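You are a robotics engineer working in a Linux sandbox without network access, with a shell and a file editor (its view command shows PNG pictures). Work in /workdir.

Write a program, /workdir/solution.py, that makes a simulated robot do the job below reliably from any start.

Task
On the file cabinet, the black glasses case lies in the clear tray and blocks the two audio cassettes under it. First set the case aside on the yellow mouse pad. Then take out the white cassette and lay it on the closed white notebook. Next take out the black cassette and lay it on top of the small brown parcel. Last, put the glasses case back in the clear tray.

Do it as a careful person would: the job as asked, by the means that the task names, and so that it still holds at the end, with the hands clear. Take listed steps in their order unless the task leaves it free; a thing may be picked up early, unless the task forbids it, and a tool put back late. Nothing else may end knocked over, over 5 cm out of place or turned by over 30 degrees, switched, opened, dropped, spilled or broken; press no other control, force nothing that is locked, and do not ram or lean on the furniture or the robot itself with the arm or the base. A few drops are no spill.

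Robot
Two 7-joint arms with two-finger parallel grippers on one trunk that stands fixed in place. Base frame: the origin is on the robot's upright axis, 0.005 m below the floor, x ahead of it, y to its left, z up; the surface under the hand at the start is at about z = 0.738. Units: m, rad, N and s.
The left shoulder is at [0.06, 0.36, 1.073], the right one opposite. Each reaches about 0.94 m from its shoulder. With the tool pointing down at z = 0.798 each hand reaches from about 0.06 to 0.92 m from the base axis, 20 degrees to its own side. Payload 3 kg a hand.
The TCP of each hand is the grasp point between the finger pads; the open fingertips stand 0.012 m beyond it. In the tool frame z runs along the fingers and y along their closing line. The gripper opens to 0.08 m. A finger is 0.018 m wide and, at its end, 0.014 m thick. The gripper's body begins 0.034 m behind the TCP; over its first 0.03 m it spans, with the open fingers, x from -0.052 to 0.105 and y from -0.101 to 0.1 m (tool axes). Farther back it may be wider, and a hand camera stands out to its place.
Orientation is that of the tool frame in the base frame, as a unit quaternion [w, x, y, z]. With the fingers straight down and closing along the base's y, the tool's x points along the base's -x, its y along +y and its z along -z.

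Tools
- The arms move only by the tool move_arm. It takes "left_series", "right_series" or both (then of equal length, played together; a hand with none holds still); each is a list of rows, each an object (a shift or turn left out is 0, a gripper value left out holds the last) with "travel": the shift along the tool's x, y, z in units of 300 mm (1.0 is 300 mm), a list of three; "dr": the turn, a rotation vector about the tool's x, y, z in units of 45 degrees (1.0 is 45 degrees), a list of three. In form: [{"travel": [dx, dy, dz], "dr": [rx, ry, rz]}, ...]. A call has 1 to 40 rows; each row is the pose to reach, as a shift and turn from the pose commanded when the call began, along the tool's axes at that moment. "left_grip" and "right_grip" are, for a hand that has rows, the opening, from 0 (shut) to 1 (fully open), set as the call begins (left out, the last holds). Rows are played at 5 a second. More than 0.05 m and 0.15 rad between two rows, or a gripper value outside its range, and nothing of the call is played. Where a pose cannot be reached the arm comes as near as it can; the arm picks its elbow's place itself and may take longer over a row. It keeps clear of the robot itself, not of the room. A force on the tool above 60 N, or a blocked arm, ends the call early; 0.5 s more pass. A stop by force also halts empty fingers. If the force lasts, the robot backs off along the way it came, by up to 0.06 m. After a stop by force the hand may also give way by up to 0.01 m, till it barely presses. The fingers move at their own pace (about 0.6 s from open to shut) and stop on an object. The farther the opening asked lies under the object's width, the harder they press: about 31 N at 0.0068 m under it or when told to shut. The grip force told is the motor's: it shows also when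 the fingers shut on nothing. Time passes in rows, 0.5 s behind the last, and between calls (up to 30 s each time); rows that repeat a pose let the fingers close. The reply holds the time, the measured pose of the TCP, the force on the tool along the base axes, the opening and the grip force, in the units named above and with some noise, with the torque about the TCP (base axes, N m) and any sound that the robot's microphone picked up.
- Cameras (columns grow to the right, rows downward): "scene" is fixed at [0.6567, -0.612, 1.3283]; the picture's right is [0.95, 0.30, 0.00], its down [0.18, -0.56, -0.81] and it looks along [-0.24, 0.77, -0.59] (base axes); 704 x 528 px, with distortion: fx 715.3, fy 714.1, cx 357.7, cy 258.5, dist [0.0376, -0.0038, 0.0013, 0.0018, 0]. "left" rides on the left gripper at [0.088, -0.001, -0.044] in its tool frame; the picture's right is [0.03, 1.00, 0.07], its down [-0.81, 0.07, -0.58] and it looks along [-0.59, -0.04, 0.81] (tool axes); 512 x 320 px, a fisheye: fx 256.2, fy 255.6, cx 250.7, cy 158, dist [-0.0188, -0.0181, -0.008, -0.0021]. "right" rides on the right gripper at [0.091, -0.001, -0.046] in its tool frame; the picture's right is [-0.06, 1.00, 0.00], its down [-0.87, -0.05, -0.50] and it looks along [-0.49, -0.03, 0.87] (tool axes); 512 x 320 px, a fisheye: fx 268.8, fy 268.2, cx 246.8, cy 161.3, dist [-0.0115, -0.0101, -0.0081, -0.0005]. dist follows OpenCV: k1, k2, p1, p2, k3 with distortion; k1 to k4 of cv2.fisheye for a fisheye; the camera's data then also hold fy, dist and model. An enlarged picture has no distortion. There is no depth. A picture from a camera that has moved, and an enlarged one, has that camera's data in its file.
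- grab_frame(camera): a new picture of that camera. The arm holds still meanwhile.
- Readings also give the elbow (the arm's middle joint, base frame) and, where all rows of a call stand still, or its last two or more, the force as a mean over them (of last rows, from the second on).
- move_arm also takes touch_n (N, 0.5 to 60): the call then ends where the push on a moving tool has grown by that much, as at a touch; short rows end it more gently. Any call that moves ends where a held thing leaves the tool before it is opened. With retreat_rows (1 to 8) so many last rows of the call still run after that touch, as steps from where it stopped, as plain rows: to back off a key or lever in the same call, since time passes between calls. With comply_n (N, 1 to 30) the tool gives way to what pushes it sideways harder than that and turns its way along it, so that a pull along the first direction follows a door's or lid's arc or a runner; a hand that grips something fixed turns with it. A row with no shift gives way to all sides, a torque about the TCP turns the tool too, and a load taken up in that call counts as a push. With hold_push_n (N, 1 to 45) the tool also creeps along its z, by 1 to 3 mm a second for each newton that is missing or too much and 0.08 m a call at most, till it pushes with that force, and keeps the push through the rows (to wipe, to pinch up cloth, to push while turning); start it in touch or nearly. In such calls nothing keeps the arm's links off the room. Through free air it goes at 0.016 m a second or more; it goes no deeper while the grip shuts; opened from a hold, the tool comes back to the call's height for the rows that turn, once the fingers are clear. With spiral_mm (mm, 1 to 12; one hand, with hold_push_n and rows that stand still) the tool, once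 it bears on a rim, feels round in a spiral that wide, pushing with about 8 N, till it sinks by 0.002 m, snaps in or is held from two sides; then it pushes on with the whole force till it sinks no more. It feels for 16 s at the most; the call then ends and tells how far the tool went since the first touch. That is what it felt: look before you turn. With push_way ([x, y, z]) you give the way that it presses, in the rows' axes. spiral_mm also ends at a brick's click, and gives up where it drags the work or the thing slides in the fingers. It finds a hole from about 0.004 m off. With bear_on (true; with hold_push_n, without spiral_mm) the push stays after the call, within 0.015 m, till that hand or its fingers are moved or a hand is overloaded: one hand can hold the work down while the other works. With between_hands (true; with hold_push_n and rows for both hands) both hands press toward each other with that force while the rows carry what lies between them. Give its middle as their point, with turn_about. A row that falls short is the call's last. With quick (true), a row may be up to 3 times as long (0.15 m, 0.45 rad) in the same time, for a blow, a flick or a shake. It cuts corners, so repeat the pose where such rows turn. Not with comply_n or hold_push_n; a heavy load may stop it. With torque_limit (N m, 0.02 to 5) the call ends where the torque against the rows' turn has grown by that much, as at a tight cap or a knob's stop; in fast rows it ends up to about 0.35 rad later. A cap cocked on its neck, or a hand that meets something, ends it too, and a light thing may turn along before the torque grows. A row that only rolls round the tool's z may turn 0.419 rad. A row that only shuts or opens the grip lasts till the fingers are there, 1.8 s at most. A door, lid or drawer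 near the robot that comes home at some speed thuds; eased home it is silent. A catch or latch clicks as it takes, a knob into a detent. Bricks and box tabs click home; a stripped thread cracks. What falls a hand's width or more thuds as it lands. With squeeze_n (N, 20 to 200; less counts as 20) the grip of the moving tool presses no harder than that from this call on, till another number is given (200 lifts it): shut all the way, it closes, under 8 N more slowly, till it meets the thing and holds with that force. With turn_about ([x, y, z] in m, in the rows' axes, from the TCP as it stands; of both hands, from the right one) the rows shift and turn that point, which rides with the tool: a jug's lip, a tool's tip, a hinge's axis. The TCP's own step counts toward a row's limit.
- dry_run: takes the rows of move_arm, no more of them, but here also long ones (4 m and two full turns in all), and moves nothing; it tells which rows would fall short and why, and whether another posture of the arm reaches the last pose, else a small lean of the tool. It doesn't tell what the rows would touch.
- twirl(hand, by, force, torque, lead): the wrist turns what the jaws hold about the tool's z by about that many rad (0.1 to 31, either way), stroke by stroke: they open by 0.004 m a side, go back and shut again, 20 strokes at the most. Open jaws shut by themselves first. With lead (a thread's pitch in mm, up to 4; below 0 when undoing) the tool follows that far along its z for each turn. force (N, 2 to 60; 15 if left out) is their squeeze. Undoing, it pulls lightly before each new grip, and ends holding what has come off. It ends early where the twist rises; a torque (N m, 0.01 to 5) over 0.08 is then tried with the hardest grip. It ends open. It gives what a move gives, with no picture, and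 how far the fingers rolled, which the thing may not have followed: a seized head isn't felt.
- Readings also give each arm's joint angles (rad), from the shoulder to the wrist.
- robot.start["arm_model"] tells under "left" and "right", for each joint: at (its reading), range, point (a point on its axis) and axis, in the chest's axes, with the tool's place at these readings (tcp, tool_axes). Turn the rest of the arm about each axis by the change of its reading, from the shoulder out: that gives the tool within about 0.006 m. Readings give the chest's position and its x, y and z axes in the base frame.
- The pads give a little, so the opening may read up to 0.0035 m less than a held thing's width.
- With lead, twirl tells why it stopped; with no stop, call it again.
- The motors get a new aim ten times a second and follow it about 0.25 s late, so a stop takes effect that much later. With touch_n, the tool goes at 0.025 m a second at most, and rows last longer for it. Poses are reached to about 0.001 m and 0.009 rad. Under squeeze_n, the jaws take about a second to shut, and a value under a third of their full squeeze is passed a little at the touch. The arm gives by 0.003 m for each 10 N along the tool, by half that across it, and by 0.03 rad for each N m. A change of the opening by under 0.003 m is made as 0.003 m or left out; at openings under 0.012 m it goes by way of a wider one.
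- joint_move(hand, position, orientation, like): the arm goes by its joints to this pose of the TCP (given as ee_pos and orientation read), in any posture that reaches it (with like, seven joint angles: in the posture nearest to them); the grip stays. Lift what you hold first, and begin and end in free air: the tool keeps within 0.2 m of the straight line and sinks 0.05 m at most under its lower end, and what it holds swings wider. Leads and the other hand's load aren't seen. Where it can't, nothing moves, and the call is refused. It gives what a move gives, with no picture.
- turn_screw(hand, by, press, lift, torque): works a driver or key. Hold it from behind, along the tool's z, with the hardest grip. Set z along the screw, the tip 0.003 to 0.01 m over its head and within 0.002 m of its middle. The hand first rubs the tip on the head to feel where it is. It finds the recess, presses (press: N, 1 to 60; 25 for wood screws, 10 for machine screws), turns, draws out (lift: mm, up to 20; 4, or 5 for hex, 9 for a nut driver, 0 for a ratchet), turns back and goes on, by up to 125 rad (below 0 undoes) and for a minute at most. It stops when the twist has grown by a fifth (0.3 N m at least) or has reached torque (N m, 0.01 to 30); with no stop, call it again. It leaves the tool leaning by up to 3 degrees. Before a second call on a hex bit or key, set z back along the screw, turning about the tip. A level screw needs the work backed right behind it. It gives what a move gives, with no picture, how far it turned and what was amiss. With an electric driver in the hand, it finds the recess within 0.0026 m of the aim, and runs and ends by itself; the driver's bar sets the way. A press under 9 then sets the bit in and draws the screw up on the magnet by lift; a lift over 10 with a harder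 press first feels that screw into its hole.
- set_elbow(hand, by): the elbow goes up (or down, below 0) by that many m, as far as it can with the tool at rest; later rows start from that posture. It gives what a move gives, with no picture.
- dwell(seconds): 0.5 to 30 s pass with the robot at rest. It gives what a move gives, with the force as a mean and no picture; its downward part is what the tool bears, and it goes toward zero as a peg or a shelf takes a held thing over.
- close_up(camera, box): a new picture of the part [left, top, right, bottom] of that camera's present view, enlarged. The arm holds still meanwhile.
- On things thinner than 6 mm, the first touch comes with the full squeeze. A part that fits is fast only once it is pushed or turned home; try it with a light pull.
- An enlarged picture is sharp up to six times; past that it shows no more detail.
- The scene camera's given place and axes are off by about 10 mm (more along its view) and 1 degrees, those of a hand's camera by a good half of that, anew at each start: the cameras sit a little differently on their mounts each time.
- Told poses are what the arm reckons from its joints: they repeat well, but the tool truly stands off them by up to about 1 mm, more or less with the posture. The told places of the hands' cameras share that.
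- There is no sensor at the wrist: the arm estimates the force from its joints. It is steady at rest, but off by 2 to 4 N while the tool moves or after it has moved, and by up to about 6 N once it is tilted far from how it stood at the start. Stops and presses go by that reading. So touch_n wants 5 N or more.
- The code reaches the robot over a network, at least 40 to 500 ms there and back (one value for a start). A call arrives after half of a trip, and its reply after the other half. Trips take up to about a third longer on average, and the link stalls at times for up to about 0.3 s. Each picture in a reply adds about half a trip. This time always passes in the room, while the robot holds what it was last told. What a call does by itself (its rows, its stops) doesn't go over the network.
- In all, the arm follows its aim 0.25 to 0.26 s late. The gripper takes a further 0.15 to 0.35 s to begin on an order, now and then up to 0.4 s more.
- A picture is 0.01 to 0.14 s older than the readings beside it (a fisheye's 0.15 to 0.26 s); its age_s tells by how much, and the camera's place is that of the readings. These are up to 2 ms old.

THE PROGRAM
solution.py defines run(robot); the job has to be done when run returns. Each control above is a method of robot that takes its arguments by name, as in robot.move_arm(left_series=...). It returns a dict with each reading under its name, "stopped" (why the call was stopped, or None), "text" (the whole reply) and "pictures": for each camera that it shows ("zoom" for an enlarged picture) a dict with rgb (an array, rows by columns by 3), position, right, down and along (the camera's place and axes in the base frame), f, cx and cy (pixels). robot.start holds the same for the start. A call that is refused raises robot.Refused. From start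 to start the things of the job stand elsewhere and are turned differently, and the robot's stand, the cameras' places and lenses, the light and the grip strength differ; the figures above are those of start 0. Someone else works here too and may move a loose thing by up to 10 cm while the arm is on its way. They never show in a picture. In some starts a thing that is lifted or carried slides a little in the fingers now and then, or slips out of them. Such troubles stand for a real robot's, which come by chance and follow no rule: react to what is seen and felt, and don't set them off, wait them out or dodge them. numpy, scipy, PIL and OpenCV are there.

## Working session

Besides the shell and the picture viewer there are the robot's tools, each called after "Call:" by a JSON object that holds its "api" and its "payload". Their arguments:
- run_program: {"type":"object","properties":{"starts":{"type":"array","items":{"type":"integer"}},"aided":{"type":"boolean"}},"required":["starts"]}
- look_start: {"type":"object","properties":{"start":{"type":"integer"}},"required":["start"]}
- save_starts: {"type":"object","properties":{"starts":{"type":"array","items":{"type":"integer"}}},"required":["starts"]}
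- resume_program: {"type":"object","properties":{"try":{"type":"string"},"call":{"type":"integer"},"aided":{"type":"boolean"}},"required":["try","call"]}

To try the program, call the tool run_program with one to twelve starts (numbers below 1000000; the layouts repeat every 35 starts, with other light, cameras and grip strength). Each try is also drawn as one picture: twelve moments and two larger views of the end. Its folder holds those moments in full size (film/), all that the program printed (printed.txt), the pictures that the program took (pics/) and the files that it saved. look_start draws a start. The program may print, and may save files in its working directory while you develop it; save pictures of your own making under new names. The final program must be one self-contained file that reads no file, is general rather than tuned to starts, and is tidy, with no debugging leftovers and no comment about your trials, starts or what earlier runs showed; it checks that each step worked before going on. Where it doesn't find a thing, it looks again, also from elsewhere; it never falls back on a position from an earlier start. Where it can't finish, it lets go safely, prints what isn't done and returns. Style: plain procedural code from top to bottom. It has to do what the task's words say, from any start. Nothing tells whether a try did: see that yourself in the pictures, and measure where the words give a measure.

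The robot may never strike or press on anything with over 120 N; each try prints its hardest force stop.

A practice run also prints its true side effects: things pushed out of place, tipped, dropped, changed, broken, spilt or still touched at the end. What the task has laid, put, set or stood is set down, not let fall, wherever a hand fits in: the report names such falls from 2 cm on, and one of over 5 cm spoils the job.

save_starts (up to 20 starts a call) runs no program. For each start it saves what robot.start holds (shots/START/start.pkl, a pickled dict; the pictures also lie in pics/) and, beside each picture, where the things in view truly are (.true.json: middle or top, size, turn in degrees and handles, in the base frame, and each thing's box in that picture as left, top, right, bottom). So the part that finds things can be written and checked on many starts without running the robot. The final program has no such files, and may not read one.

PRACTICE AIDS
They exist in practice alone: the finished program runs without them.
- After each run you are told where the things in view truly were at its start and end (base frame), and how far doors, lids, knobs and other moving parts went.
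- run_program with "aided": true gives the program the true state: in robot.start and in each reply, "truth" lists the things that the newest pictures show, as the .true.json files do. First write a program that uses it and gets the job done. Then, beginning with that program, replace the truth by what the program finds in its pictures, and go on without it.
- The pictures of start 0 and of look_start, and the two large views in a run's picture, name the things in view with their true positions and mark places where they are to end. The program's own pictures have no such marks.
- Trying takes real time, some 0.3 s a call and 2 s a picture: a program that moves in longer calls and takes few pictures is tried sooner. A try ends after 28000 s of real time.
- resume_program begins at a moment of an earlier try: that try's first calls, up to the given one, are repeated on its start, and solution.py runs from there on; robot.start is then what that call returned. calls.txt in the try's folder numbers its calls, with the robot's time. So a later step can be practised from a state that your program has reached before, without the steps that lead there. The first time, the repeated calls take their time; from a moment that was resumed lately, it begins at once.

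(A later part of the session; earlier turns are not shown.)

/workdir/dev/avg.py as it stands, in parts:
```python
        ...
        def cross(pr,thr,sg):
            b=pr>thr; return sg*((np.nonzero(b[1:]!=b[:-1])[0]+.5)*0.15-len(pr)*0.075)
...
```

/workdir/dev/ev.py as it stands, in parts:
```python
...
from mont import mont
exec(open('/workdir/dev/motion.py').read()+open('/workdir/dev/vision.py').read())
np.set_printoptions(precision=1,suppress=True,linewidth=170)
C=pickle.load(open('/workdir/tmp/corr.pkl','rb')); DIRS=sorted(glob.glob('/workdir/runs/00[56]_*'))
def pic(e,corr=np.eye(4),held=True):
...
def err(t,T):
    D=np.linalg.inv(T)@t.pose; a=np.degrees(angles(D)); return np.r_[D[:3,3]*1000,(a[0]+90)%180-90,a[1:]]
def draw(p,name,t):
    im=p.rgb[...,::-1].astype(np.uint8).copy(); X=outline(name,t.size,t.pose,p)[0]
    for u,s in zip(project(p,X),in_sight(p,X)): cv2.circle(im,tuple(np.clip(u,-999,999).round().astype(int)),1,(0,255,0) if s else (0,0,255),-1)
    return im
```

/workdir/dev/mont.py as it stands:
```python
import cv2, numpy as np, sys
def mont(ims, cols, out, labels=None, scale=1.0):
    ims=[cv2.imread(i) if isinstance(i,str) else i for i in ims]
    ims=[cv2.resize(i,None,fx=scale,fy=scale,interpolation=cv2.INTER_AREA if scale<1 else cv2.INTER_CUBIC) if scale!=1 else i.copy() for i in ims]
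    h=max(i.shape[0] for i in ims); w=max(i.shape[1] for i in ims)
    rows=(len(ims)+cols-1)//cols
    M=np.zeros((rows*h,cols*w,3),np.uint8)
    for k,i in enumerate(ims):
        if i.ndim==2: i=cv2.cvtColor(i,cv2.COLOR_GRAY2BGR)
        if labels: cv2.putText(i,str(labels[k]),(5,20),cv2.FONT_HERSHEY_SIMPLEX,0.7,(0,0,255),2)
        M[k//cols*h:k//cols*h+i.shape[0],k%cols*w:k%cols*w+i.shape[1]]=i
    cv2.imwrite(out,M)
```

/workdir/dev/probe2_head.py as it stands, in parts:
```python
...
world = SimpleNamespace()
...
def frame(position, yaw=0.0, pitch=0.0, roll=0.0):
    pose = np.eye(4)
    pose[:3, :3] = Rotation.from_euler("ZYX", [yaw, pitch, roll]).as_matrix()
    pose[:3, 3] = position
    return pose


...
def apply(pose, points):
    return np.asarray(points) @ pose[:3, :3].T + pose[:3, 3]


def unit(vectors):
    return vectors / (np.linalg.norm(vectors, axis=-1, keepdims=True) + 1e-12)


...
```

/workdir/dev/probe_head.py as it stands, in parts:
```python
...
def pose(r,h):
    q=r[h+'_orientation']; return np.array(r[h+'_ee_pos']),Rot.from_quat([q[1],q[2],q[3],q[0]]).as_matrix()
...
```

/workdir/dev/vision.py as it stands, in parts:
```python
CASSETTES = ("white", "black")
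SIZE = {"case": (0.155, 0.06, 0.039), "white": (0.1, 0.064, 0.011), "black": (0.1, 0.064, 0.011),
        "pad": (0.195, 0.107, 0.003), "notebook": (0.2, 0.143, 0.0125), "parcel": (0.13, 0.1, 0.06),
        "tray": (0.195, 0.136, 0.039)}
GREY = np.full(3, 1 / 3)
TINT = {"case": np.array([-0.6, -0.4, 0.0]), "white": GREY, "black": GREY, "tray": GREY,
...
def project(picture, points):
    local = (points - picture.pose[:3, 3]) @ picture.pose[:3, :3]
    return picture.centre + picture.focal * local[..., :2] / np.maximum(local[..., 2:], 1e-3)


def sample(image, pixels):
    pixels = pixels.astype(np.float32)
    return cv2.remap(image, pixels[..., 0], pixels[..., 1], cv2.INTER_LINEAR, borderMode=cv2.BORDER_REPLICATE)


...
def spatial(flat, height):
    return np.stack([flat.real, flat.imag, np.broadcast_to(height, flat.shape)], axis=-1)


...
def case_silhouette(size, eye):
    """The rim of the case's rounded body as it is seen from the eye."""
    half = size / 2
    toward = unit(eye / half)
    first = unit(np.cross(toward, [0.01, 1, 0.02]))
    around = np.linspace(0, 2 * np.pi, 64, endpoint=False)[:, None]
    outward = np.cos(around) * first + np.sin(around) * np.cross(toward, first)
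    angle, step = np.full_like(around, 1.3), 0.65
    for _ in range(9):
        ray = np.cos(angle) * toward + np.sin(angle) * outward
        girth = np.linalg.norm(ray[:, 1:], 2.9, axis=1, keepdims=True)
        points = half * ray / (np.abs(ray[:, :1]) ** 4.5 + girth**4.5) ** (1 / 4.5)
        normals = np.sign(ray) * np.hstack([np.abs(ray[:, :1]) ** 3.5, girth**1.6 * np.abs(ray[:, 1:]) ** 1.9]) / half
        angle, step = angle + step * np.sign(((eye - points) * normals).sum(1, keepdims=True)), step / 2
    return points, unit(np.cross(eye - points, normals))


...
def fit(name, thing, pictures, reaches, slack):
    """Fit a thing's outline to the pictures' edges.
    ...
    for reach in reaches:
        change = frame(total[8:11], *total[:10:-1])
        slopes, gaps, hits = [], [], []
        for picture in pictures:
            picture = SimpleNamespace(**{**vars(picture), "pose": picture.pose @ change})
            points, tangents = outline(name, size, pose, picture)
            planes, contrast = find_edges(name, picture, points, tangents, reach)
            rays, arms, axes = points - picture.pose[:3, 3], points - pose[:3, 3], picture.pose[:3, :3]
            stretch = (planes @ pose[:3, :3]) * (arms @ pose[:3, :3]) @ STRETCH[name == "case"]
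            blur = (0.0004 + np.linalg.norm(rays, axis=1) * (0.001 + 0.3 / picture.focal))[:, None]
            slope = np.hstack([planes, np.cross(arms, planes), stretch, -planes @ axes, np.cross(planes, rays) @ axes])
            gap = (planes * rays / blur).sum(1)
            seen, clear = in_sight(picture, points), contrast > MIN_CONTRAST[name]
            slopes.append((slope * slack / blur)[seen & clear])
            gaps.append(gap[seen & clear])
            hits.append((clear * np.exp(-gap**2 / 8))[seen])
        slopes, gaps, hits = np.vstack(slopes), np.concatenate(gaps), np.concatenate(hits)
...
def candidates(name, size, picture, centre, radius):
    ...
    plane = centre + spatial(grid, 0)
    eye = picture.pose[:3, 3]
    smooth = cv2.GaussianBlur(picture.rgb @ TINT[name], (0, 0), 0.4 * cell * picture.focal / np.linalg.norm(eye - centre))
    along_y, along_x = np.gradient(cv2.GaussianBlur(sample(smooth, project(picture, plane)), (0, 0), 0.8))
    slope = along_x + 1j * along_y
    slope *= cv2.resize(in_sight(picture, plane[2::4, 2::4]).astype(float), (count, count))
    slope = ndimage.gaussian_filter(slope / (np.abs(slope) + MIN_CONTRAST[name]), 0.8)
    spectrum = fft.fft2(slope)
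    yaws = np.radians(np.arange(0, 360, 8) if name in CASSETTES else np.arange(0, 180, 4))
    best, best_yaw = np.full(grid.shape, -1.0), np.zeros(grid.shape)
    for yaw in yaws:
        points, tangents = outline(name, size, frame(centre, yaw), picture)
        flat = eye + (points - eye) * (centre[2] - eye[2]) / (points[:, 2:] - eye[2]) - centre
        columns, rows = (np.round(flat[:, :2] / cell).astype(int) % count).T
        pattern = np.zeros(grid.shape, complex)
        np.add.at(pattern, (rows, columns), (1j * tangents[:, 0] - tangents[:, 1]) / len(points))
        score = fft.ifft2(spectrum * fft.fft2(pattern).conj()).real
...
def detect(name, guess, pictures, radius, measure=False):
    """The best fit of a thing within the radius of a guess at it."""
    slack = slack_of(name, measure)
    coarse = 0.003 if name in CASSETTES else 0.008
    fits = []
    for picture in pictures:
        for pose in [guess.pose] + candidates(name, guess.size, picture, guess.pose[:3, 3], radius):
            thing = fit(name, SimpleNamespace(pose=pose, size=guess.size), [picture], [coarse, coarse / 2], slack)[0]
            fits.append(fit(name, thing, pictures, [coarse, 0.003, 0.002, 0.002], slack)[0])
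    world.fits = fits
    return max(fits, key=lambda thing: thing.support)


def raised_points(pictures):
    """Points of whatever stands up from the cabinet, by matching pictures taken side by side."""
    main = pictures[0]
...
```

View /workdir/tmp/a.png

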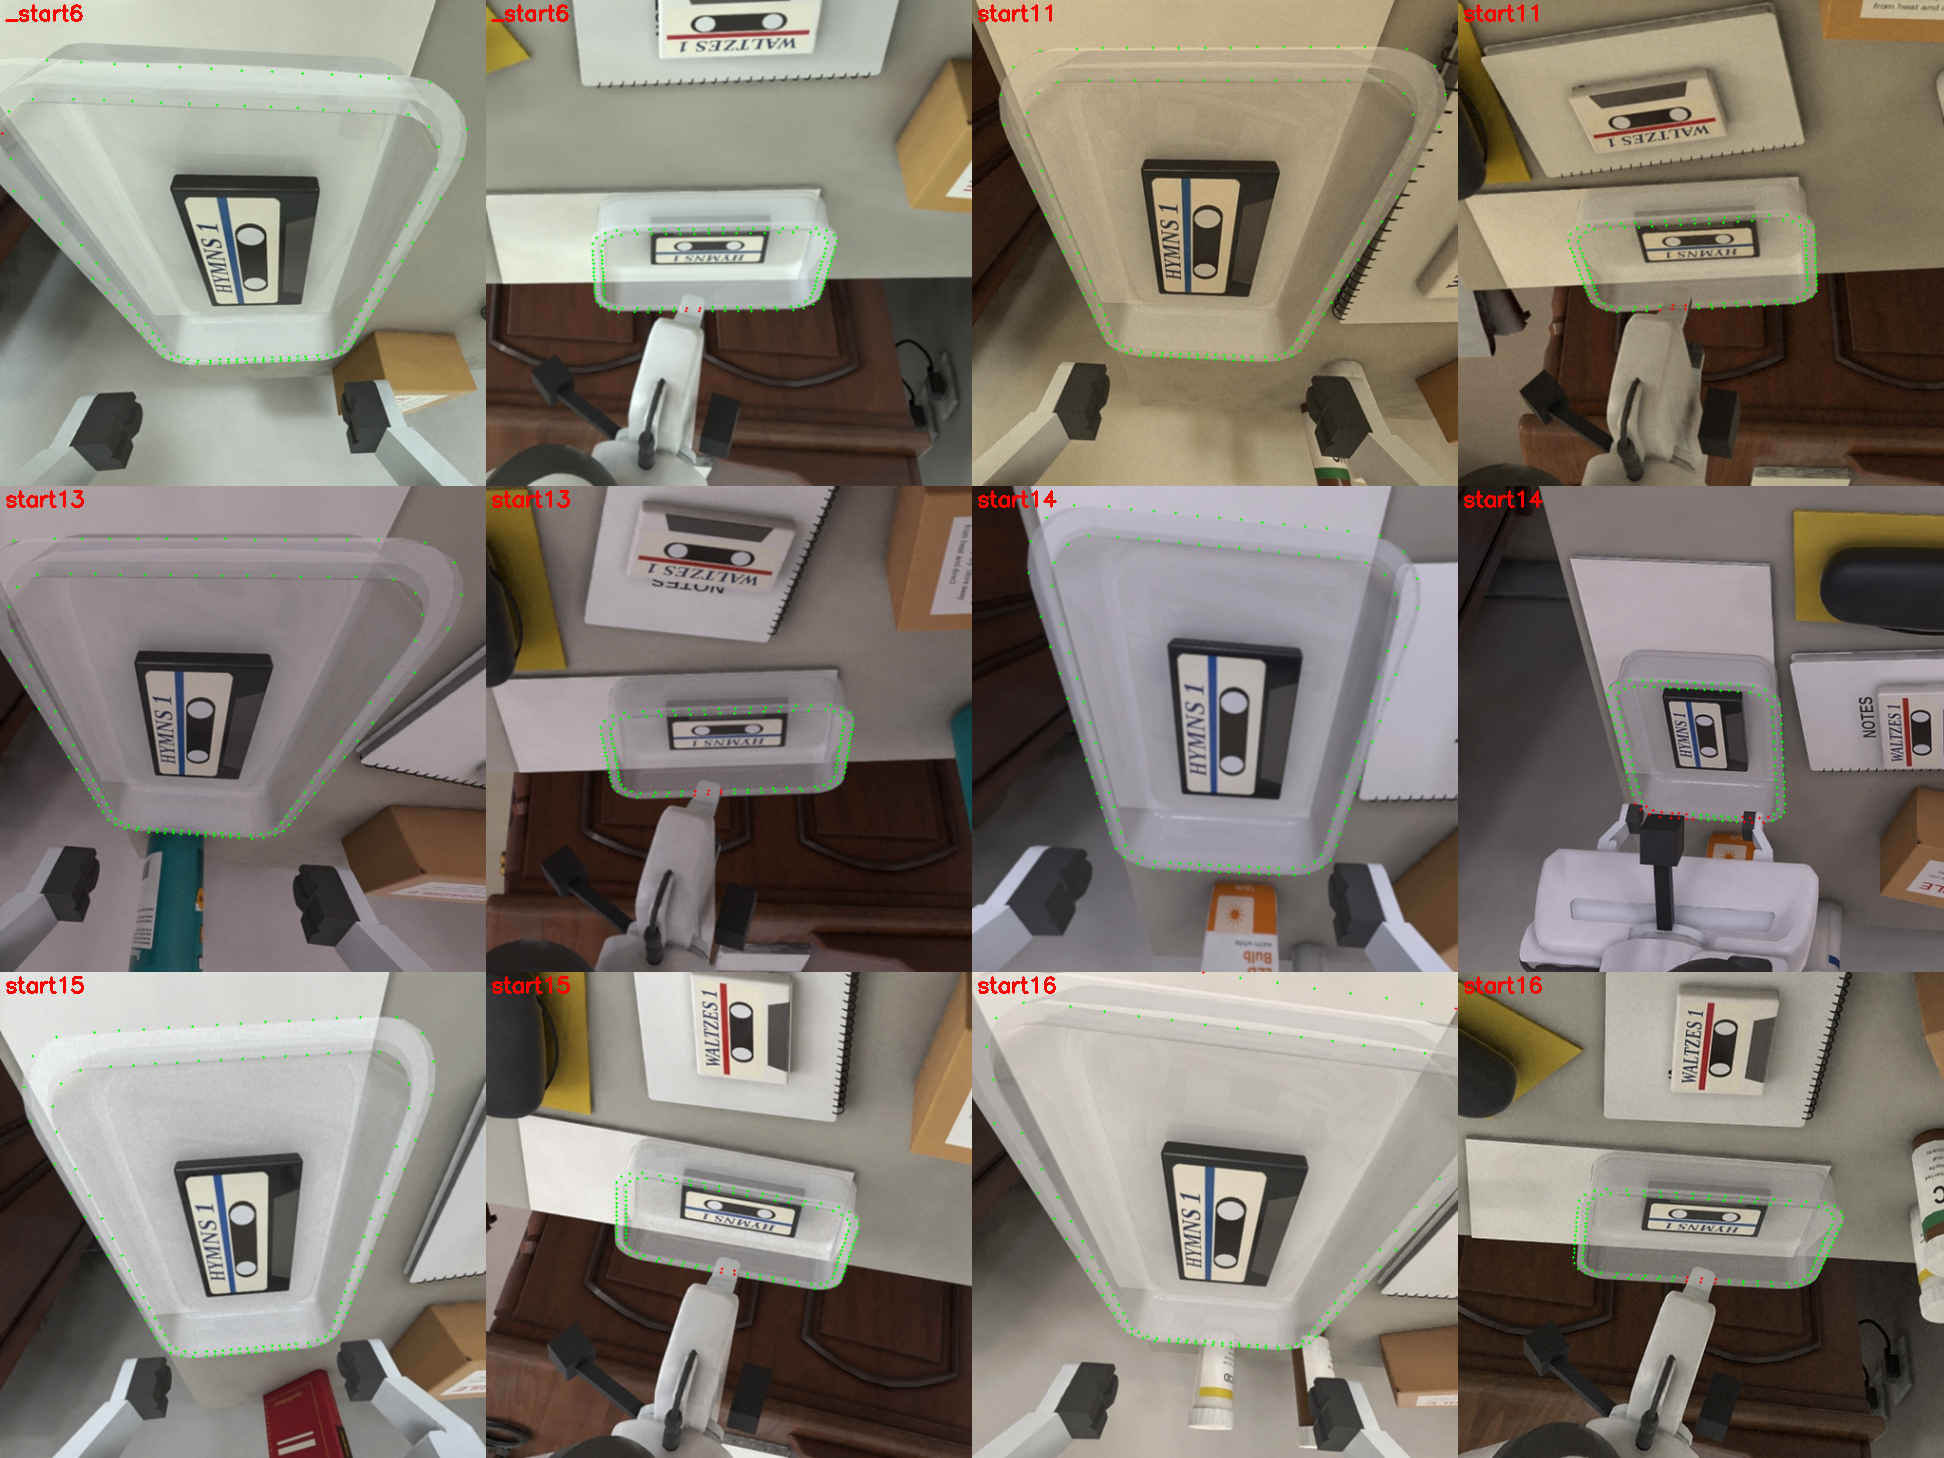

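```bash
cd /workdir && python - <<'EOF'
import json,glob,numpy as np,collections
S=collections.defaultdict(list); off=[]
for k in range(20):
    seen={}
    for f in glob.glob(f'shots/{k}/pics/*.true.json'):
        J=json.load(open(f)); J=J if isinstance(J,list) else J.get('things',J)
        c=0
        for t in J:
            if 'size' in t:
                n=t['name']
                if n=='audio cassette': n+=str(t['centre'][2])
                seen[n]=t
    for n in ('mouse pad','notebook','small parcel','clear tray','glasses case'):
        if n in seen: S[n].append(sorted(seen[n]['size'])[::-1])
    T=seen['clear tray']; a=np.radians(T['yaw']); R=np.array([[np.cos(a),np.sin(a)],[-np.sin(a),np.cos(a)]])
    print(k,T['yaw'],[ (tuple((R@(np.array(t['centre'][:2])-T['centre'][:2])*1000).round().astype(int).tolist()),t['yaw']-T['yaw']) for n,t in seen.items() if n.startswith('audio') or n=='glasses case'])
for n,v in S.items():
    v=np.array(v); print(n,v.min(0),v.max(0),'ratio',(v[:,1]/v[:,0]).min().round(3),(v[:,1]/v[:,0]).max().round(3))
EOF
```

```text
0 -43.0 [((-1, 1), -90.0), ((-1, 1), -90.0), ((-1, 1), -90.0)]
1 -40.0 [((0, 0), -90.0), ((0, 0), -90.0), ((0, 0), -90.0)]
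2 -47.0 [((0, 3), -90.0), ((0, 3), -90.0), ((0, 3), -90.0)]
3 -47.0 [((0, -1), -90.0), ((0, -1), -90.0), ((0, -1), -90.0)]
4 -48.0 [((0, -1), -90.0), ((0, -1), -90.0), ((0, -1), -90.0)]
5 -94.0 [((0, 2), 270.0), ((0, 2), 270.0), ((0, 2), 270.0)]
6 -43.0 [((-1, 1), -90.0), ((-1, 1), -90.0), ((-1, 1), -90.0)]
7 -41.0 [((-2, 4), -90.0), ((-1, 4), -90.0), ((-1, 4), -90.0)]
8 -45.0 [((-1, 2), -90.0), ((-1, 2), -90.0), ((-1, 2), -90.0)]
9 -47.0 [((0, -1), -90.0), ((0, -1), -90.0), ((0, -1), -90.0)]
10 -50.0 [((1, 1), -90.0), ((1, 1), -90.0), ((1, 1), -90.0)]
11 -39.0 [((0, 2), -90.0), ((0, 2), -90.0), ((0, 2), -90.0)]
12 -40.0 [((0, 4), -90.0), ((0, 4), -90.0), ((0, 4), -90.0)]
13 -47.0 [((0, 0), -90.0), ((0, 0), -90.0), ((0, 0), -90.0)]
14 -39.0 [((0, 2), -90.0), ((0, 2), -90.0), ((0, 2), -90.0)]
15 -50.0 [((-1, 2), -90.0), ((-1, 2), -90.0), ((-1, 2), -90.0)]
16 -48.0 [((0, -1), -90.0), ((1, -1), -90.0), ((1, -1), -90.0)]
17 -85.0 [((-1, 2), -90.0), ((-1, 2), -90.0), ((-1, 2), -90.0)]
18 -41.0 [((-1, 2), -90.0), ((-1, 2), -90.0), ((-1, 2), -90.0)]
19 -49.0 [((0, 1), -90.0), ((0, 1), -90.0), ((0, 1), -90.0)]
mouse pad [0.186 0.102 0.003] [0.205 0.113 0.003] ratio 0.547 0.552
notebook [0.194 0.143 0.012] [0.208 0.155 0.013] ratio 0.702 0.784
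small parcel [0.13 0.1  0.06] [0.13 0.1  0.06] ratio 0.769 0.769
clear tray [0.177 0.121 0.037] [0.195 0.133 0.041] ratio 0.68 0.687
glasses case [0.148 0.059 0.037] [0.163 0.065 0.041] ratio 0.397 0.405
```

```bash
cd /workdir/dev && python - <<'EOF'
s=open('vision.py').read()
s=s.replace('STRETCH[name == "case"]','STRETCH[name != "notebook"]').replace('(0.195, 0.136, 0.039)','(0.194, 0.136, 0.039)')
s+='''

def strap_contrast(thing, picture, side):
    """How clearly a thin dark band runs along one side of the case."""
    along, out = np.meshgrid(np.linspace(-0.02, 0.02, 15), np.arange(0, 0.018, 0.0005))
    points = apply(thing.pose, spatial(along + 1j * side * (thing.size[1] / 2 + out), 0))
    profile = np.log(sample(picture.rgb, project(picture, points)).sum(-1) + 10)
    return np.median((ndimage.grey_closing(profile, (15, 1)) - profile)[10:24].max(0))
'''
open('vision.py','w').write(s)
EOF
python ev4.py | tail -13
cat > ev5.py <<'EOF'
from ev import *
rng=np.random.default_rng(0)
for d in DIRS:
    L=pickle.load(open(d+'/log.pkl','rb')); s=d[-7:]; k=0
    for i,e in enumerate(L[:-1]):
        if e['tag'] in ('pre:case',) and L[i+1]['tag']==e['tag'] and e['hand']==e['holder'] and k<3:
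            n='case'; T,size=e['things'][n]; k+=1
            P=[pic(x,C[d,x['hand']]) for x in L[i:i+2]]
            g=SimpleNamespace(pose=frame(T[:3,3]+np.r_[rng.uniform(-.03,.03,2),0],rng.uniform(-3,3)),size=np.array(SIZE[n]))
            t=detect(n,g,P,0.11,True)
            if t.pose[:3,0]@T[:3,0]<0: t.pose=t.pose@frame([0,0,0],np.pi)
            s+=' | %.2f %s'%(t.support,err(t,T)[:4].round().astype(int))+' %.2f %.2f'%tuple(strap_contrast(t,P[0],side) for side in (-1,1))
    print(s)
EOF
python ev5.py; python ev1.py
```

```text
_start6 | 0.71/0.49 [-1  0  0  9  9] | 0.77/0.56 [-1  1 -1  9  9] | 0.77/0.60 [-1  0 -1  9  9] | 0.76/0.60 [ 0  0 -1  9  9] [187. 128.  39.]
_start1 | 0.77/0.63 [-3  0  0  8  9] [190. 130.  40.]
start11 | 0.80/0.58 [0 0 0 9 9] | 0.80/0.63 [0 0 0 9 9] | 0.80/0.72 [0 0 0 9 9] | 0.77/0.64 [0 0 0 9 9] [185. 127.  39.]
start13 | 0.78/0.69 [-1 -2  0  9 10] | 0.80/0.69 [-1 -1  0  8 10] | 0.76/0.66 [-2 -1  0  8 10] | 0.80/0.62 [-1 -1  0  8 10] [188. 128.  40.]
start14 | 0.71/0.56 [-8 -1  0  9  9] | 0.72/0.68 [ 0 -1  0  9  9] | 0.77/0.65 [-1 -1  0 10 10] | 0.66/0.42 [ 0 -1  0 10 10] [180. 123.  38.]
start15 | 0.84/0.53 [0 1 0 9 9] | 0.85/0.60 [0 0 0 9 9] | 0.82/0.64 [0 0 0 9 9] | 0.87/0.68 [0 0 0 9 9] [184. 126.  39.]
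start16 | 0.72/0.61 [-3  0  0  9 10] | 0.79/0.66 [-1  0  0  8 10] | 0.82/0.73 [-2  0  0  8  9] | 0.80/0.62 [-1  0  0  8  9] [195. 133.  41.]
start19 | 0.75/0.68 [ 0 -1  0  9  9] [185. 127.  39.]
_start2 | 0.70/0.58 [-2  0  0  8  9] | 0.74/0.56 [-1  0  0  8  8] | 0.72/0.55 [-1  0  0  8  8] | 0.74/0.49 [-1  0  1  8  8] [178. 122.  37.]
_start3 | 0.79/0.66 [ 0  0  0  8 10] | 0.77/0.62 [ 0  0  0  9 10] | 0.81/0.65 [0 0 0 8 9] | 0.85/0.69 [0 1 0 8 9] [195. 133.  41.]
_start5 | 0.82/0.64 [ 0  0  0 11 11] | 0.81/0.63 [ 0  0  0 11 11] | 0.80/0.65 [ 0  0  0 11 11] | 0.84/0.58 [ 0  0  0 11 11] [184. 126.  39.]
_start7 | 0.76/0.50 [ 0  1  0  9 10] | 0.80/0.51 [ 0  0  0  9 10] | 0.68/0.50 [-4 -1  0  8  9] | 0.78/0.70 [-1  1  1  8  9] [177. 121.  37.]
_start9 | 0.77/0.58 [ 0  0  0 10 11] | 0.78/0.62 [ 0  0  0 10 10] | 0.77/0.56 [ 0  0  0 10 11] | 0.76/0.48 [ 0  0  0 10 11] [195. 133.  41.]
_start6 | 0.91 [ 0  0 -1 -1] 1.80 0.04 | 0.87 [ 0  0 -1  0] 1.26 0.04
_start1 | 0.89 [0 0 0 0] 1.75 0.02 | 0.44 [ 71  -1   1 -55] 0.00 0.00
start11 | 0.93 [1 1 0 0] 1.81 0.03 | 0.81 [-2 -1  1 -1] 1.67 0.03 | 0.93 [ 0  1  0 -1] 1.26 0.03
start13 | 0.92 [0 1 1 0] 1.72 0.02 | 0.95 [-1  1  0  0] 0.80 0.03
start14 | 0.93 [0 1 1 0] 1.83 0.06 | 0.91 [-1  0  0  0] 1.06 0.02 | 0.88 [-4  0 -2 -1] 1.06 0.06
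start15 | 0.93 [1 0 2 0] 1.68 0.02 | 0.88 [-1  1  2  0] 1.01 0.01 | 0.94 [1 1 1 0] 0.89 0.02
start16 | 0.93 [1 0 0 0] 1.55 0.03 | 0.94 [ 2  1  1 -1] 0.91 0.01 | 0.93 [2 1 1 0] 0.90 0.02
start19 | 0.93 [0 1 0 0] 1.70 0.01 | 0.94 [0 1 0 0] 1.06 0.01 | 0.93 [0 0 0 0] 1.04 0.01
_start2 | 0.93 [ 0 -1  0  0] 1.85 0.03 | 0.94 [-3  0 -2  0] 0.93 0.03 | 0.92 [ 0 -1  0  0] 1.68 0.02
_start3 | 0.91 [1 0 1 0] 1.86 0.03 | 0.92 [ 0  0 -1  0] 1.52 0.09
_start5 | 0.92 [ 0  0  0 -1] 1.80 0.04 | 0.92 [0 0 1 0] 1.27 0.11 | 0.90 [0 0 1 0] 1.27 0.12
_start7 | 0.95 [-1  0  1  0] 1.57 0.01 | 0.91 [-6  0 -6  0] 0.74 0.01 | 0.93 [0 0 0 0] 1.44 0.01
_start9 | 0.93 [0 1 1 0] 1.71 0.02 | 0.94 [1 1 3 1] 0.94 0.03 | 0.60 [ 1  1 -1 -1] 0.11 0.13
_start6 pad 1.00 [ -3.4 -12.6  -0.7] | case 0.86/0.12 [ 0  1  0 -4 -4] | note 1.00/0.72 [ 1 -3  0  1 -6] | parc 0.98/0.00 [-1  0  0  0  0] | tray 0.65/0.46 [-1  1 -1 11 11] 0.8 3.0
_start1 pad 0.99 [ 15.  -14.7   0.3] | case 0.88/0.20 [ 3 -4 -5 -2 -4] | note 1.00/0.82 [ 1 -5  0  0 -5] | parc 0.99/0.37 [ 1 -1 -1 -2 -1] | tray 0.64/0.56 [-4  1 -1 10 10] 0.8 2.9
start11 pad 0.99 [-5.4 -3.4  0.8] | case 0.86/0.14 [ 1 -3 -8  0 -2] | note 1.00/0.74 [ 0 -4  0  0 -5] | parc 0.99/0.02 [ 2 -1 -1  0  0] | tray 0.64/0.48 [-2  0  0 11 11] 0.7 3.1
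start13 pad 0.99 [13.3 -6.9 -0.2] | case 0.87/0.06 [ 1 -3 -6 -1 -3] | note 1.00/0.74 [ 3 -4  0  0 -5] | parc 0.98/0.00 [ 2 -1  1 -1 -1] | tray 0.67/0.53 [-3 -1  0 11 11] 0.8 3.2
start14 pad 1.00 [ 5.3 -9.   0.7] | case 0.87/0.23 [-1 -2 -9  3  0] | note 1.00/0.75 [ 0 -3  0  0 -6] | parc 0.99/0.00 [ 1  1  0 -1  0] | tray 0.62/0.55 [-3  0  0 12 11] 0.8 3.2
start15 pad 0.98 [ 2.5  1.9 -0.2] | case 0.86/0.17 [ 1 -4 -6  0 -2] | note 1.00/0.78 [-2 -4 -1  0 -5] | parc 0.98/0.09 [ 0  0 -1 -1  0] | tray 0.80/0.57 [-3  3 -1 10 10] 0.8 3.2
start16 pad 1.00 [2.1 2.9 0.6] | case 0.87/0.10 [ 3 -3 -1 -6 -4] | note 1.00/0.69 [-1 -6  0  0 -6] | parc 0.98/0.00 [-2 -2  0 -2 -1] | tray 0.47/0.42 [ 6 -9  2 -6 -1] 0.8 3.1
start19 pad 0.99 [-1.9  9.1  0.5] | case 0.87/0.19 [ 0  1 -3 -3 -3] | note 1.00/0.72 [ 1 -2  0  1 -6] | parc 0.97/0.00 [-2  0  0 -1  0] | tray 0.67/0.36 [-3  1 -1 10 10] 0.7 3.0
_start2 pad 0.99 [ 2.4 -5.4  0.3] | case 0.86/0.19 [-2  0 -5  1 -2] | note 1.00/0.78 [ 0 -6  0 -1 -7] | parc 0.98/0.00 [ 0 -2  0 -1 -1] | tray 0.64/0.47 [-5  2  0 12 11] 0.8 3.2
_start3 pad 1.00 [-0.6 -7.4  0.3] | case 0.87/0.29 [ 2 -5 -3 -5 -4] | note 1.00/0.68 [ 0 -4  0  0 -6] | parc 0.99/0.00 [ 1  0  0 -2 -1] | tray 0.67/0.49 [ 6  4  0 -2  2] 0.8 3.2
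_start5 pad 1.00 [ 7.  -2.   0.2] | case 0.86/0.21 [ 1 -1 -3  1 -2] | note 1.00/0.91 [ 1 -5  0  0 -5] | parc 0.99/0.00 [ 1 -1  0 -2 -1] | tray 0.87/0.46 [-1 -1  0 10 10] 0.8 3.0
_start7 pad 0.99 [-3.3 -4.2  0.4] | case 0.86/0.22 [-2  3 -7  2 -1] | note 1.00/0.77 [ 1 -4  0  0 -6] | parc 0.98/0.00 [ 1 -2  0  0  0] | tray 0.62/0.51 [-3  0  1 12 11] 0.7 3.1
_start9 pad 0.99 [  3.6 -16.    0.5] | case 0.90/0.18 [ 3 -4 -4 -4 -4] | note 1.00/0.72 [ 1 -4  0  0 -5] | parc 0.98/0.00 [ 1 -1  0 -1 -1] | tray 0.65/0.47 [-3  0 -1 12 12] 0.8 3.1
```

```bash
cd /workdir/dev && cat > ev6.py <<'EOF'
from ev import *
ims=[]
for dd,kk in (('start7',1),('start14',2),('_start2',1)):
    d=[x for x in DIRS if x.endswith(dd)][0]
    L=pickle.load(open(d+'/log.pkl','rb'))
    I=[i for i,e in enumerate(L[:-1]) if e['tag'] in ('pre:case',) and L[i+1]['tag']==e['tag'] and e['hand']==e['holder']]
    i=I[kk]; e=L[i]; n='case'; T,size=e['things'][n]
    P=[pic(x,C[d,x['hand']]) for x in L[i:i+2]]
    t=detect(n,SimpleNamespace(pose=T,size=np.array(SIZE[n])),P,0.11,True)
    for f in world.fits: print(dd,'%.2f'%f.support,err(f,T),(f.size-size)[0]*1000)
    ims+=[draw(p,n,t) for p in P]
mont(ims,4,'/workdir/tmp/a.png',None,0.95)
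EOF
python ev6.py
```

```text
start7 0.89 [-4.5  0.3 -2.5 -0.2 -2.1 -3.9] 0.6715664224279938
start7 0.90 [-5.7  0.4 -6.1  0.  -0.1 -3.8] 2.7901206751822505
start7 0.53 [ -4.  -11.5  -1.4  12.8  -2.6  -5.2] 3.930714732252399
start7 0.80 [-4.  -0.8 -1.  -1.8 -4.9 -4.7] 5.412495493348435
start7 0.80 [-4.4 -0.9 -1.6 -1.5 -4.6 -0.8] 5.711240562772502
start7 0.80 [-4.4 -0.8 -1.7 -1.5 -4.4 -2.1] 5.230645837994596
start7 0.81 [-4.6 -0.9 -1.7 -1.5 -4.6 -1.1] 5.733155093250369
start7 0.70 [ 2.9 -2.7  2.  -2.5 -4.2 -4.7] 7.469143780703097
start14 0.89 [-3.2 -0.  -0.9 -0.6 -1.3 -7.2] -0.9241874176641185
start14 0.89 [-3.1 -0.  -0.7 -0.6 -1.3 -7.3] -1.1102185247319485
start14 0.48 [ -2.1 -12.9  -2.   13.9  -3.1  -4.2] 0.8751845202400743
start14 0.41 [  3.2 -25.    0.7  29.3   0.6 -15.8] 0.9194045955135399
start14 0.81 [-5.6 -0.8 -2.4 -1.4 -3.1 -4.3] 4.8418952518067275
start14 0.80 [-5.7 -1.1 -2.3 -1.5 -3.5 -3.5] 5.514291491815676
start14 0.72 [ 1.2 -3.7  4.1 -2.5 -5.5 -2.1] 5.879948242122457
start14 0.81 [-5.5 -0.8 -2.4 -1.4 -3.1 -4.1] 4.693611523136909
_start2 0.93 [-3.2  0.3 -1.6 -0.  -1.5 -7.8] -1.0472057046756744
_start2 0.81 [-5.7 -0.5 -3.6 -1.  -3.7 -5.9] 5.614128380912492
_start2 0.53 [ -3.6 -11.3  -2.3  12.6  -2.3  -4.8] 2.933702492994433
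_start2 0.95 [-3.1  0.4 -1.6  0.  -1.4 -7.8] -1.302215311463184
_start2 0.83 [-5.8 -0.2 -3.8 -0.7 -3.2 -5.9] 4.52588557823902
_start2 0.74 [ 1.  -3.   2.1 -1.5 -5.6 -2.8] 8.696909200714003
_start2 0.72 [ 6.2 -3.4  3.5 -1.6 -3.6 -4.1] 8.263144185955696
_start2 0.82 [-5.6 -0.3 -3.7 -0.8 -3.4 -5.9] 4.953933860959713
```

View /workdir/tmp/a.png

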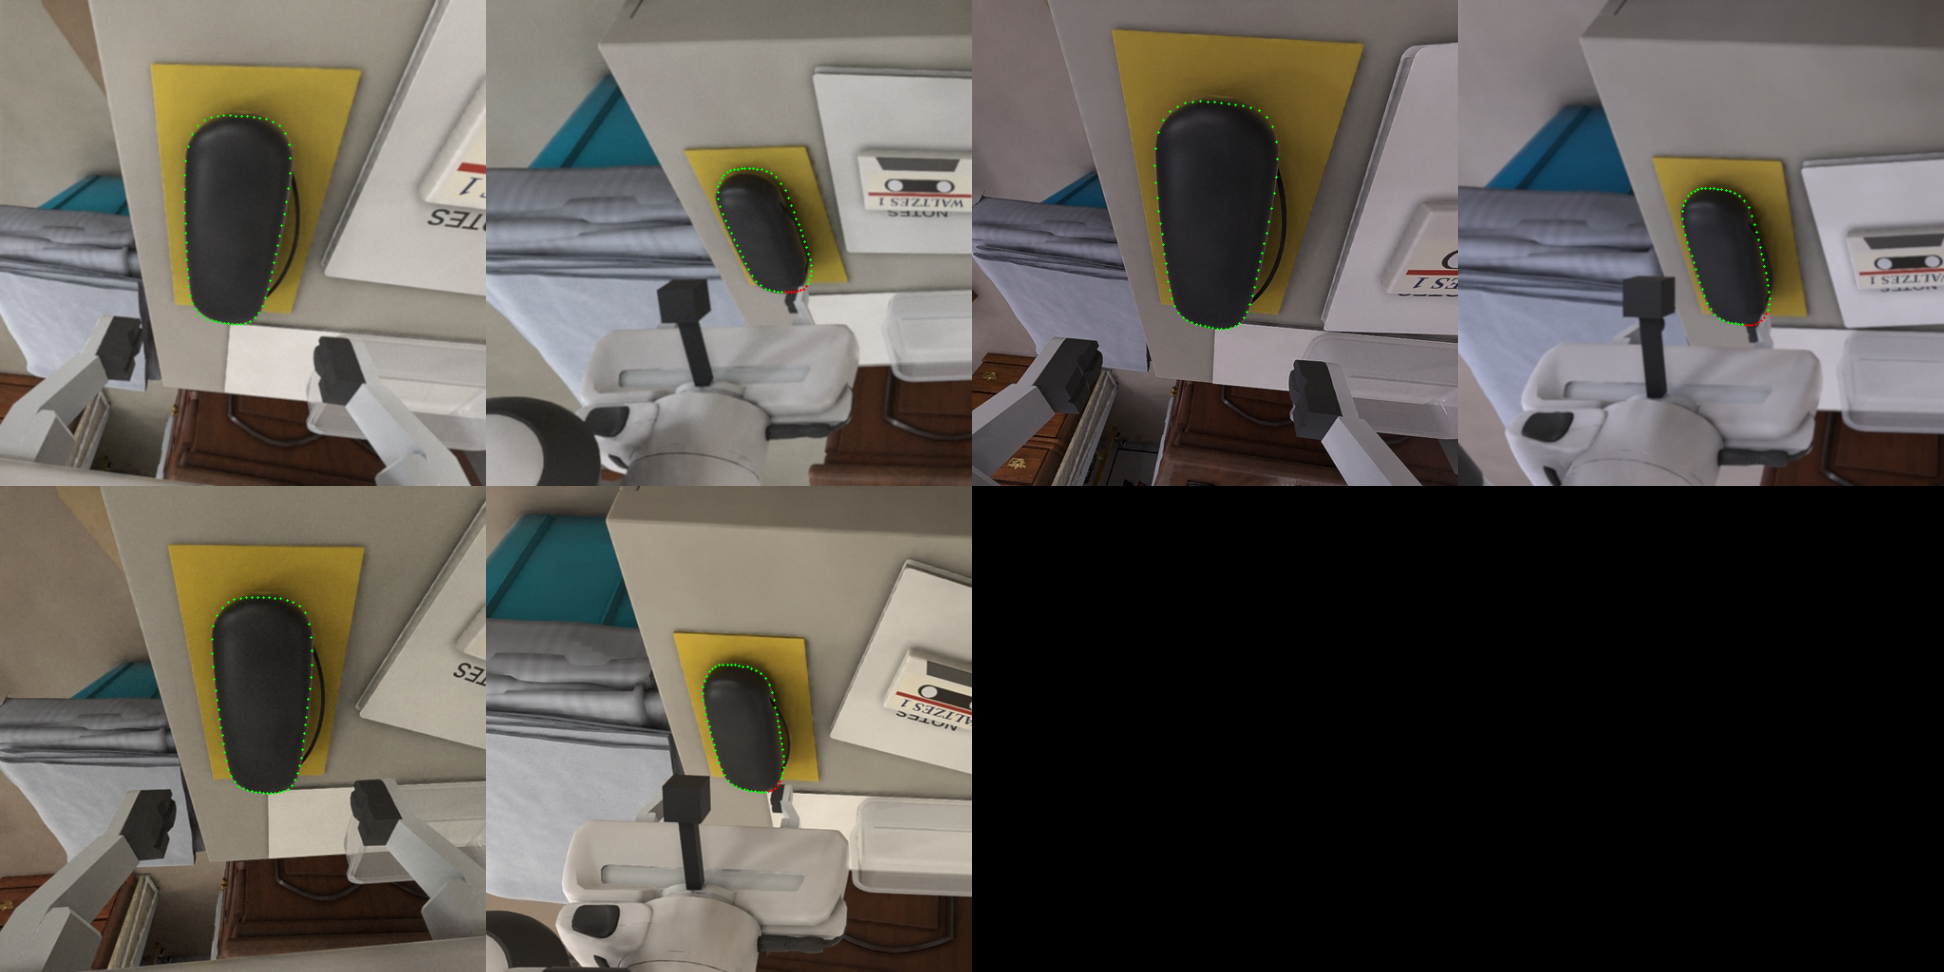

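```bash
cd /workdir/dev && python - <<'EOF'
s=open('vision.py').read()
s=s.replace('''    return points, unit(np.cross(eye - points, normals))
''','''    blurred_by_strap = (np.linalg.norm(eye) > 0.3) & (points[:, 1] < -0.01) & (np.abs(points[:, 0]) < 0.06)
    return points[~blurred_by_strap], unit(np.cross(eye - points, normals))[~blurred_by_strap]
''')
s=s.replace('''np.arange(0, 360, 8) if name in CASSETTES else np.arange(0, 180, 4)''','''np.arange(0, 360, 8) if name in CASSETTES + ("case",) else np.arange(0, 180, 4)''')
open('vision.py','w').write(s)
EOF
python ev5.py
```

```text
_start6 | 0.92 [1 0 0 0] 1.81 0.02 | 0.89 [0 0 0 0] 1.24 0.04
_start1 | 0.90 [-1 -1 -1  0] 1.78 0.02 | 0.56 [ 71  -1   2 -55] 0.00 0.00
start11 | 0.93 [1 1 0 0] 1.81 0.04 | 0.84 [-2 -1  1 -1] 1.64 0.04 | 0.95 [-1  0  0 -1] 1.27 0.04
start13 | 0.92 [0 1 0 0] 1.75 0.02 | 0.94 [-1  1  0  0] 0.81 0.02
start14 | 0.92 [0 1 1 0] 1.84 0.06 | 0.93 [-3  1 -2 -1] 1.20 0.02 | 0.95 [-3  0 -1 -1] 0.98 0.06
start15 | 0.93 [1 0 2 0] 1.70 0.02 | 0.89 [0 1 2 0] 1.03 0.01 | 0.95 [0 1 0 0] 0.90 0.01
start16 | 0.92 [1 0 0 0] 1.52 0.03 | 0.94 [ 2  1  1 -1] 0.92 0.01 | 0.93 [1 1 1 0] 0.92 0.02
start19 | 0.93 [0 1 0 0] 1.70 0.02 | 0.93 [0 1 0 0] 1.07 0.01 | 0.93 [0 0 0 0] 1.03 0.01
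_start2 | 0.93 [ 0 -1  0  0] 1.82 0.02 | 0.96 [-4  0 -3  0] 0.93 0.02 | 0.91 [ 0 -1  0  0] 1.69 0.02
_start3 | 0.89 [1 0 1 0] 1.78 0.03 | 0.92 [-3  0 -3  0] 1.53 0.06
_start5 | 0.91 [ 0  0 -1 -1] 1.79 0.04 | 0.93 [0 0 1 0] 1.29 0.12 | 0.91 [0 0 1 0] 1.31 0.12
_start7 | 0.80 [-5  0 -4  1] 1.55 0.02 | 0.95 [-2  0  0  0] 0.75 0.01 | 0.94 [0 0 0 0] 1.43 0.01
_start9 | 0.93 [0 1 1 0] 1.72 0.02 | 0.94 [1 1 2 1] 0.94 0.02 | 0.70 [ 0  2 -1 -1] 0.25 0.09
```

```bash
cd /workdir/dev && python - <<'EOF'
s=open('vision.py').read()
s=s.replace('''    blurred_by_strap = (np.linalg.norm(eye) > 0.3) & (points[:, 1] < -0.01) & (np.abs(points[:, 0]) < 0.06)
    return points[~blurred_by_strap], unit(np.cross(eye - points, normals))[~blurred_by_strap]
''','''    strap = spatial(points[:, 0] - 1j * (half[1] + STRAP - BOW * points[:, 0] ** 2), 0) + 0.001 * (unit(normals) + [0, 1, 0])
    outside = (((strap - points) * normals).sum(1) > 0) & (np.abs(points[:, 0]) < 0.055)
    points[outside] = strap[outside]
    return points, unit(np.cross(eye - points, normals))
''')
s=s.replace('''    world.fits = fits
    return max(fits, key=lambda thing: thing.support)''','''    world.fits = fits
    best = max(fits, key=lambda thing: thing.support)
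    turned = SimpleNamespace(pose=best.pose @ frame(np.zeros(3), np.pi), size=best.size)
    fits = [fit(name, thing, pictures, [coarse, coarse / 2, 0.003, 0.002, 0.002], slack)[0] for thing in (best, turned)]
    world.pair = [f.support for f in fits]
    return max(fits + [best], key=lambda thing: thing.support)''')
s=s.replace('GREY = np.full','STRAP, BOW = 0.01, 3.8\nGREY = np.full')
open('vision.py','w').write(s)
s=open('ev5.py').read()
s=s.replace("            if t.pose[:3,0]@T[:3,0]<0: t.pose=t.pose@frame([0,0,0],np.pi)\n","")
s=s.replace("' %.2f %.2f'%tuple(strap_contrast(t,P[0],side) for side in (-1,1))","' %.2f %d %d'%(min(world.pair),t.pose[:3,0]@T[:3,0]>0,round((t.size-size)[0]*1000))").replace("err(t,T)[:4]","err(t,T)")
open('ev5.py','w').write(s)
EOF
python ev5.py; python ev6.py >/dev/null
```

```text
_start6 | 0.90 [ 0  0 -1  0  0 -7] 0.88 1 -2 | 0.87 [ 0  0 -1  0 -1  8] 0.85 0 -4
_start1 | 0.80 [ 8  0  1  0  3 -8] 0.76 1 -3 | 0.44 [ 71  -1   2 -55   2   0] 0.37 1 -1
start11 | 0.93 [ 0  1  0  0 -1 -9] 0.87 1 -3 | 0.87 [-1  0  1  0  0 -9] 0.77 1 -3 | 0.92 [-1  0  0 -1  0  3] 0.84 1 -3
start13 | 0.92 [ 0  1  1  0 -1 -9] 0.85 1 -3 | 0.92 [-4  0 -1 -1 -2 -8] 0.86 1 1
start14 | 0.93 [ 0  1  1  0 -1 -8] 0.87 1 -4 | 0.92 [-2  0 -1 -1  0  2] 0.80 1 -2 | 0.94 [-3  0  0 -1 -2 -9] 0.88 1 0
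start15 | 0.93 [ 1  0  2  0 -1 -9] 0.86 1 -3 | 0.85 [-2  0  2 -1 -1  6] 0.78 1 0 | 0.93 [0 1 0 0 0 3] 0.82 1 -3
start16 | 0.92 [  1   0   1  -1  -1 -10] 0.87 1 -3 | 0.93 [  2   0   1  -1  -1 -10] 0.87 1 -4 | 0.92 [  2   0   1  -1  -1 -10] 0.87 1 -4
start19 | 0.93 [ 0  1  0  0  0 -9] 0.87 1 -2 | 0.90 [-1  0  0  0 -1  4] 0.83 1 -3 | 0.91 [-1  0 -1  0 -1  4] 0.83 1 -2
_start2 | 0.94 [ 0 -1  1  0 -1 -9] 0.86 1 -3 | 0.95 [-3  0 -1  0 -2 -9] 0.88 1 0 | 0.93 [ 0 -1  0  0  0  5] 0.82 1 -3
_start3 | 0.87 [ 1  0  1  0  0 -9] 0.84 1 -4 | 0.89 [-3 -1 -2  0 -1 -8] 0.85 1 1
_start5 | 0.92 [  0   0   0  -1   0 -10] 0.86 1 -2 | 0.92 [ 0  0  1  0 -1  5] 0.80 1 -3 | 0.89 [ 0 -1  1  0 -1  6] 0.76 1 -2
_start7 | 0.95 [-1  1  1  0 -1 -9] 0.87 1 -3 | 0.95 [-1  0  1  0 -2 -6] 0.85 1 -4 | 0.95 [ 0  0  0  0 -1 -9] 0.86 1 -3
_start9 | 0.92 [  0   0   1  -1  -1 -10] 0.86 1 -2 | 0.90 [-2  0  1  0 -3 -7] 0.86 1 0 | 0.69 [ 1  0  1 -2  3 23] 0.58 1 -2
```

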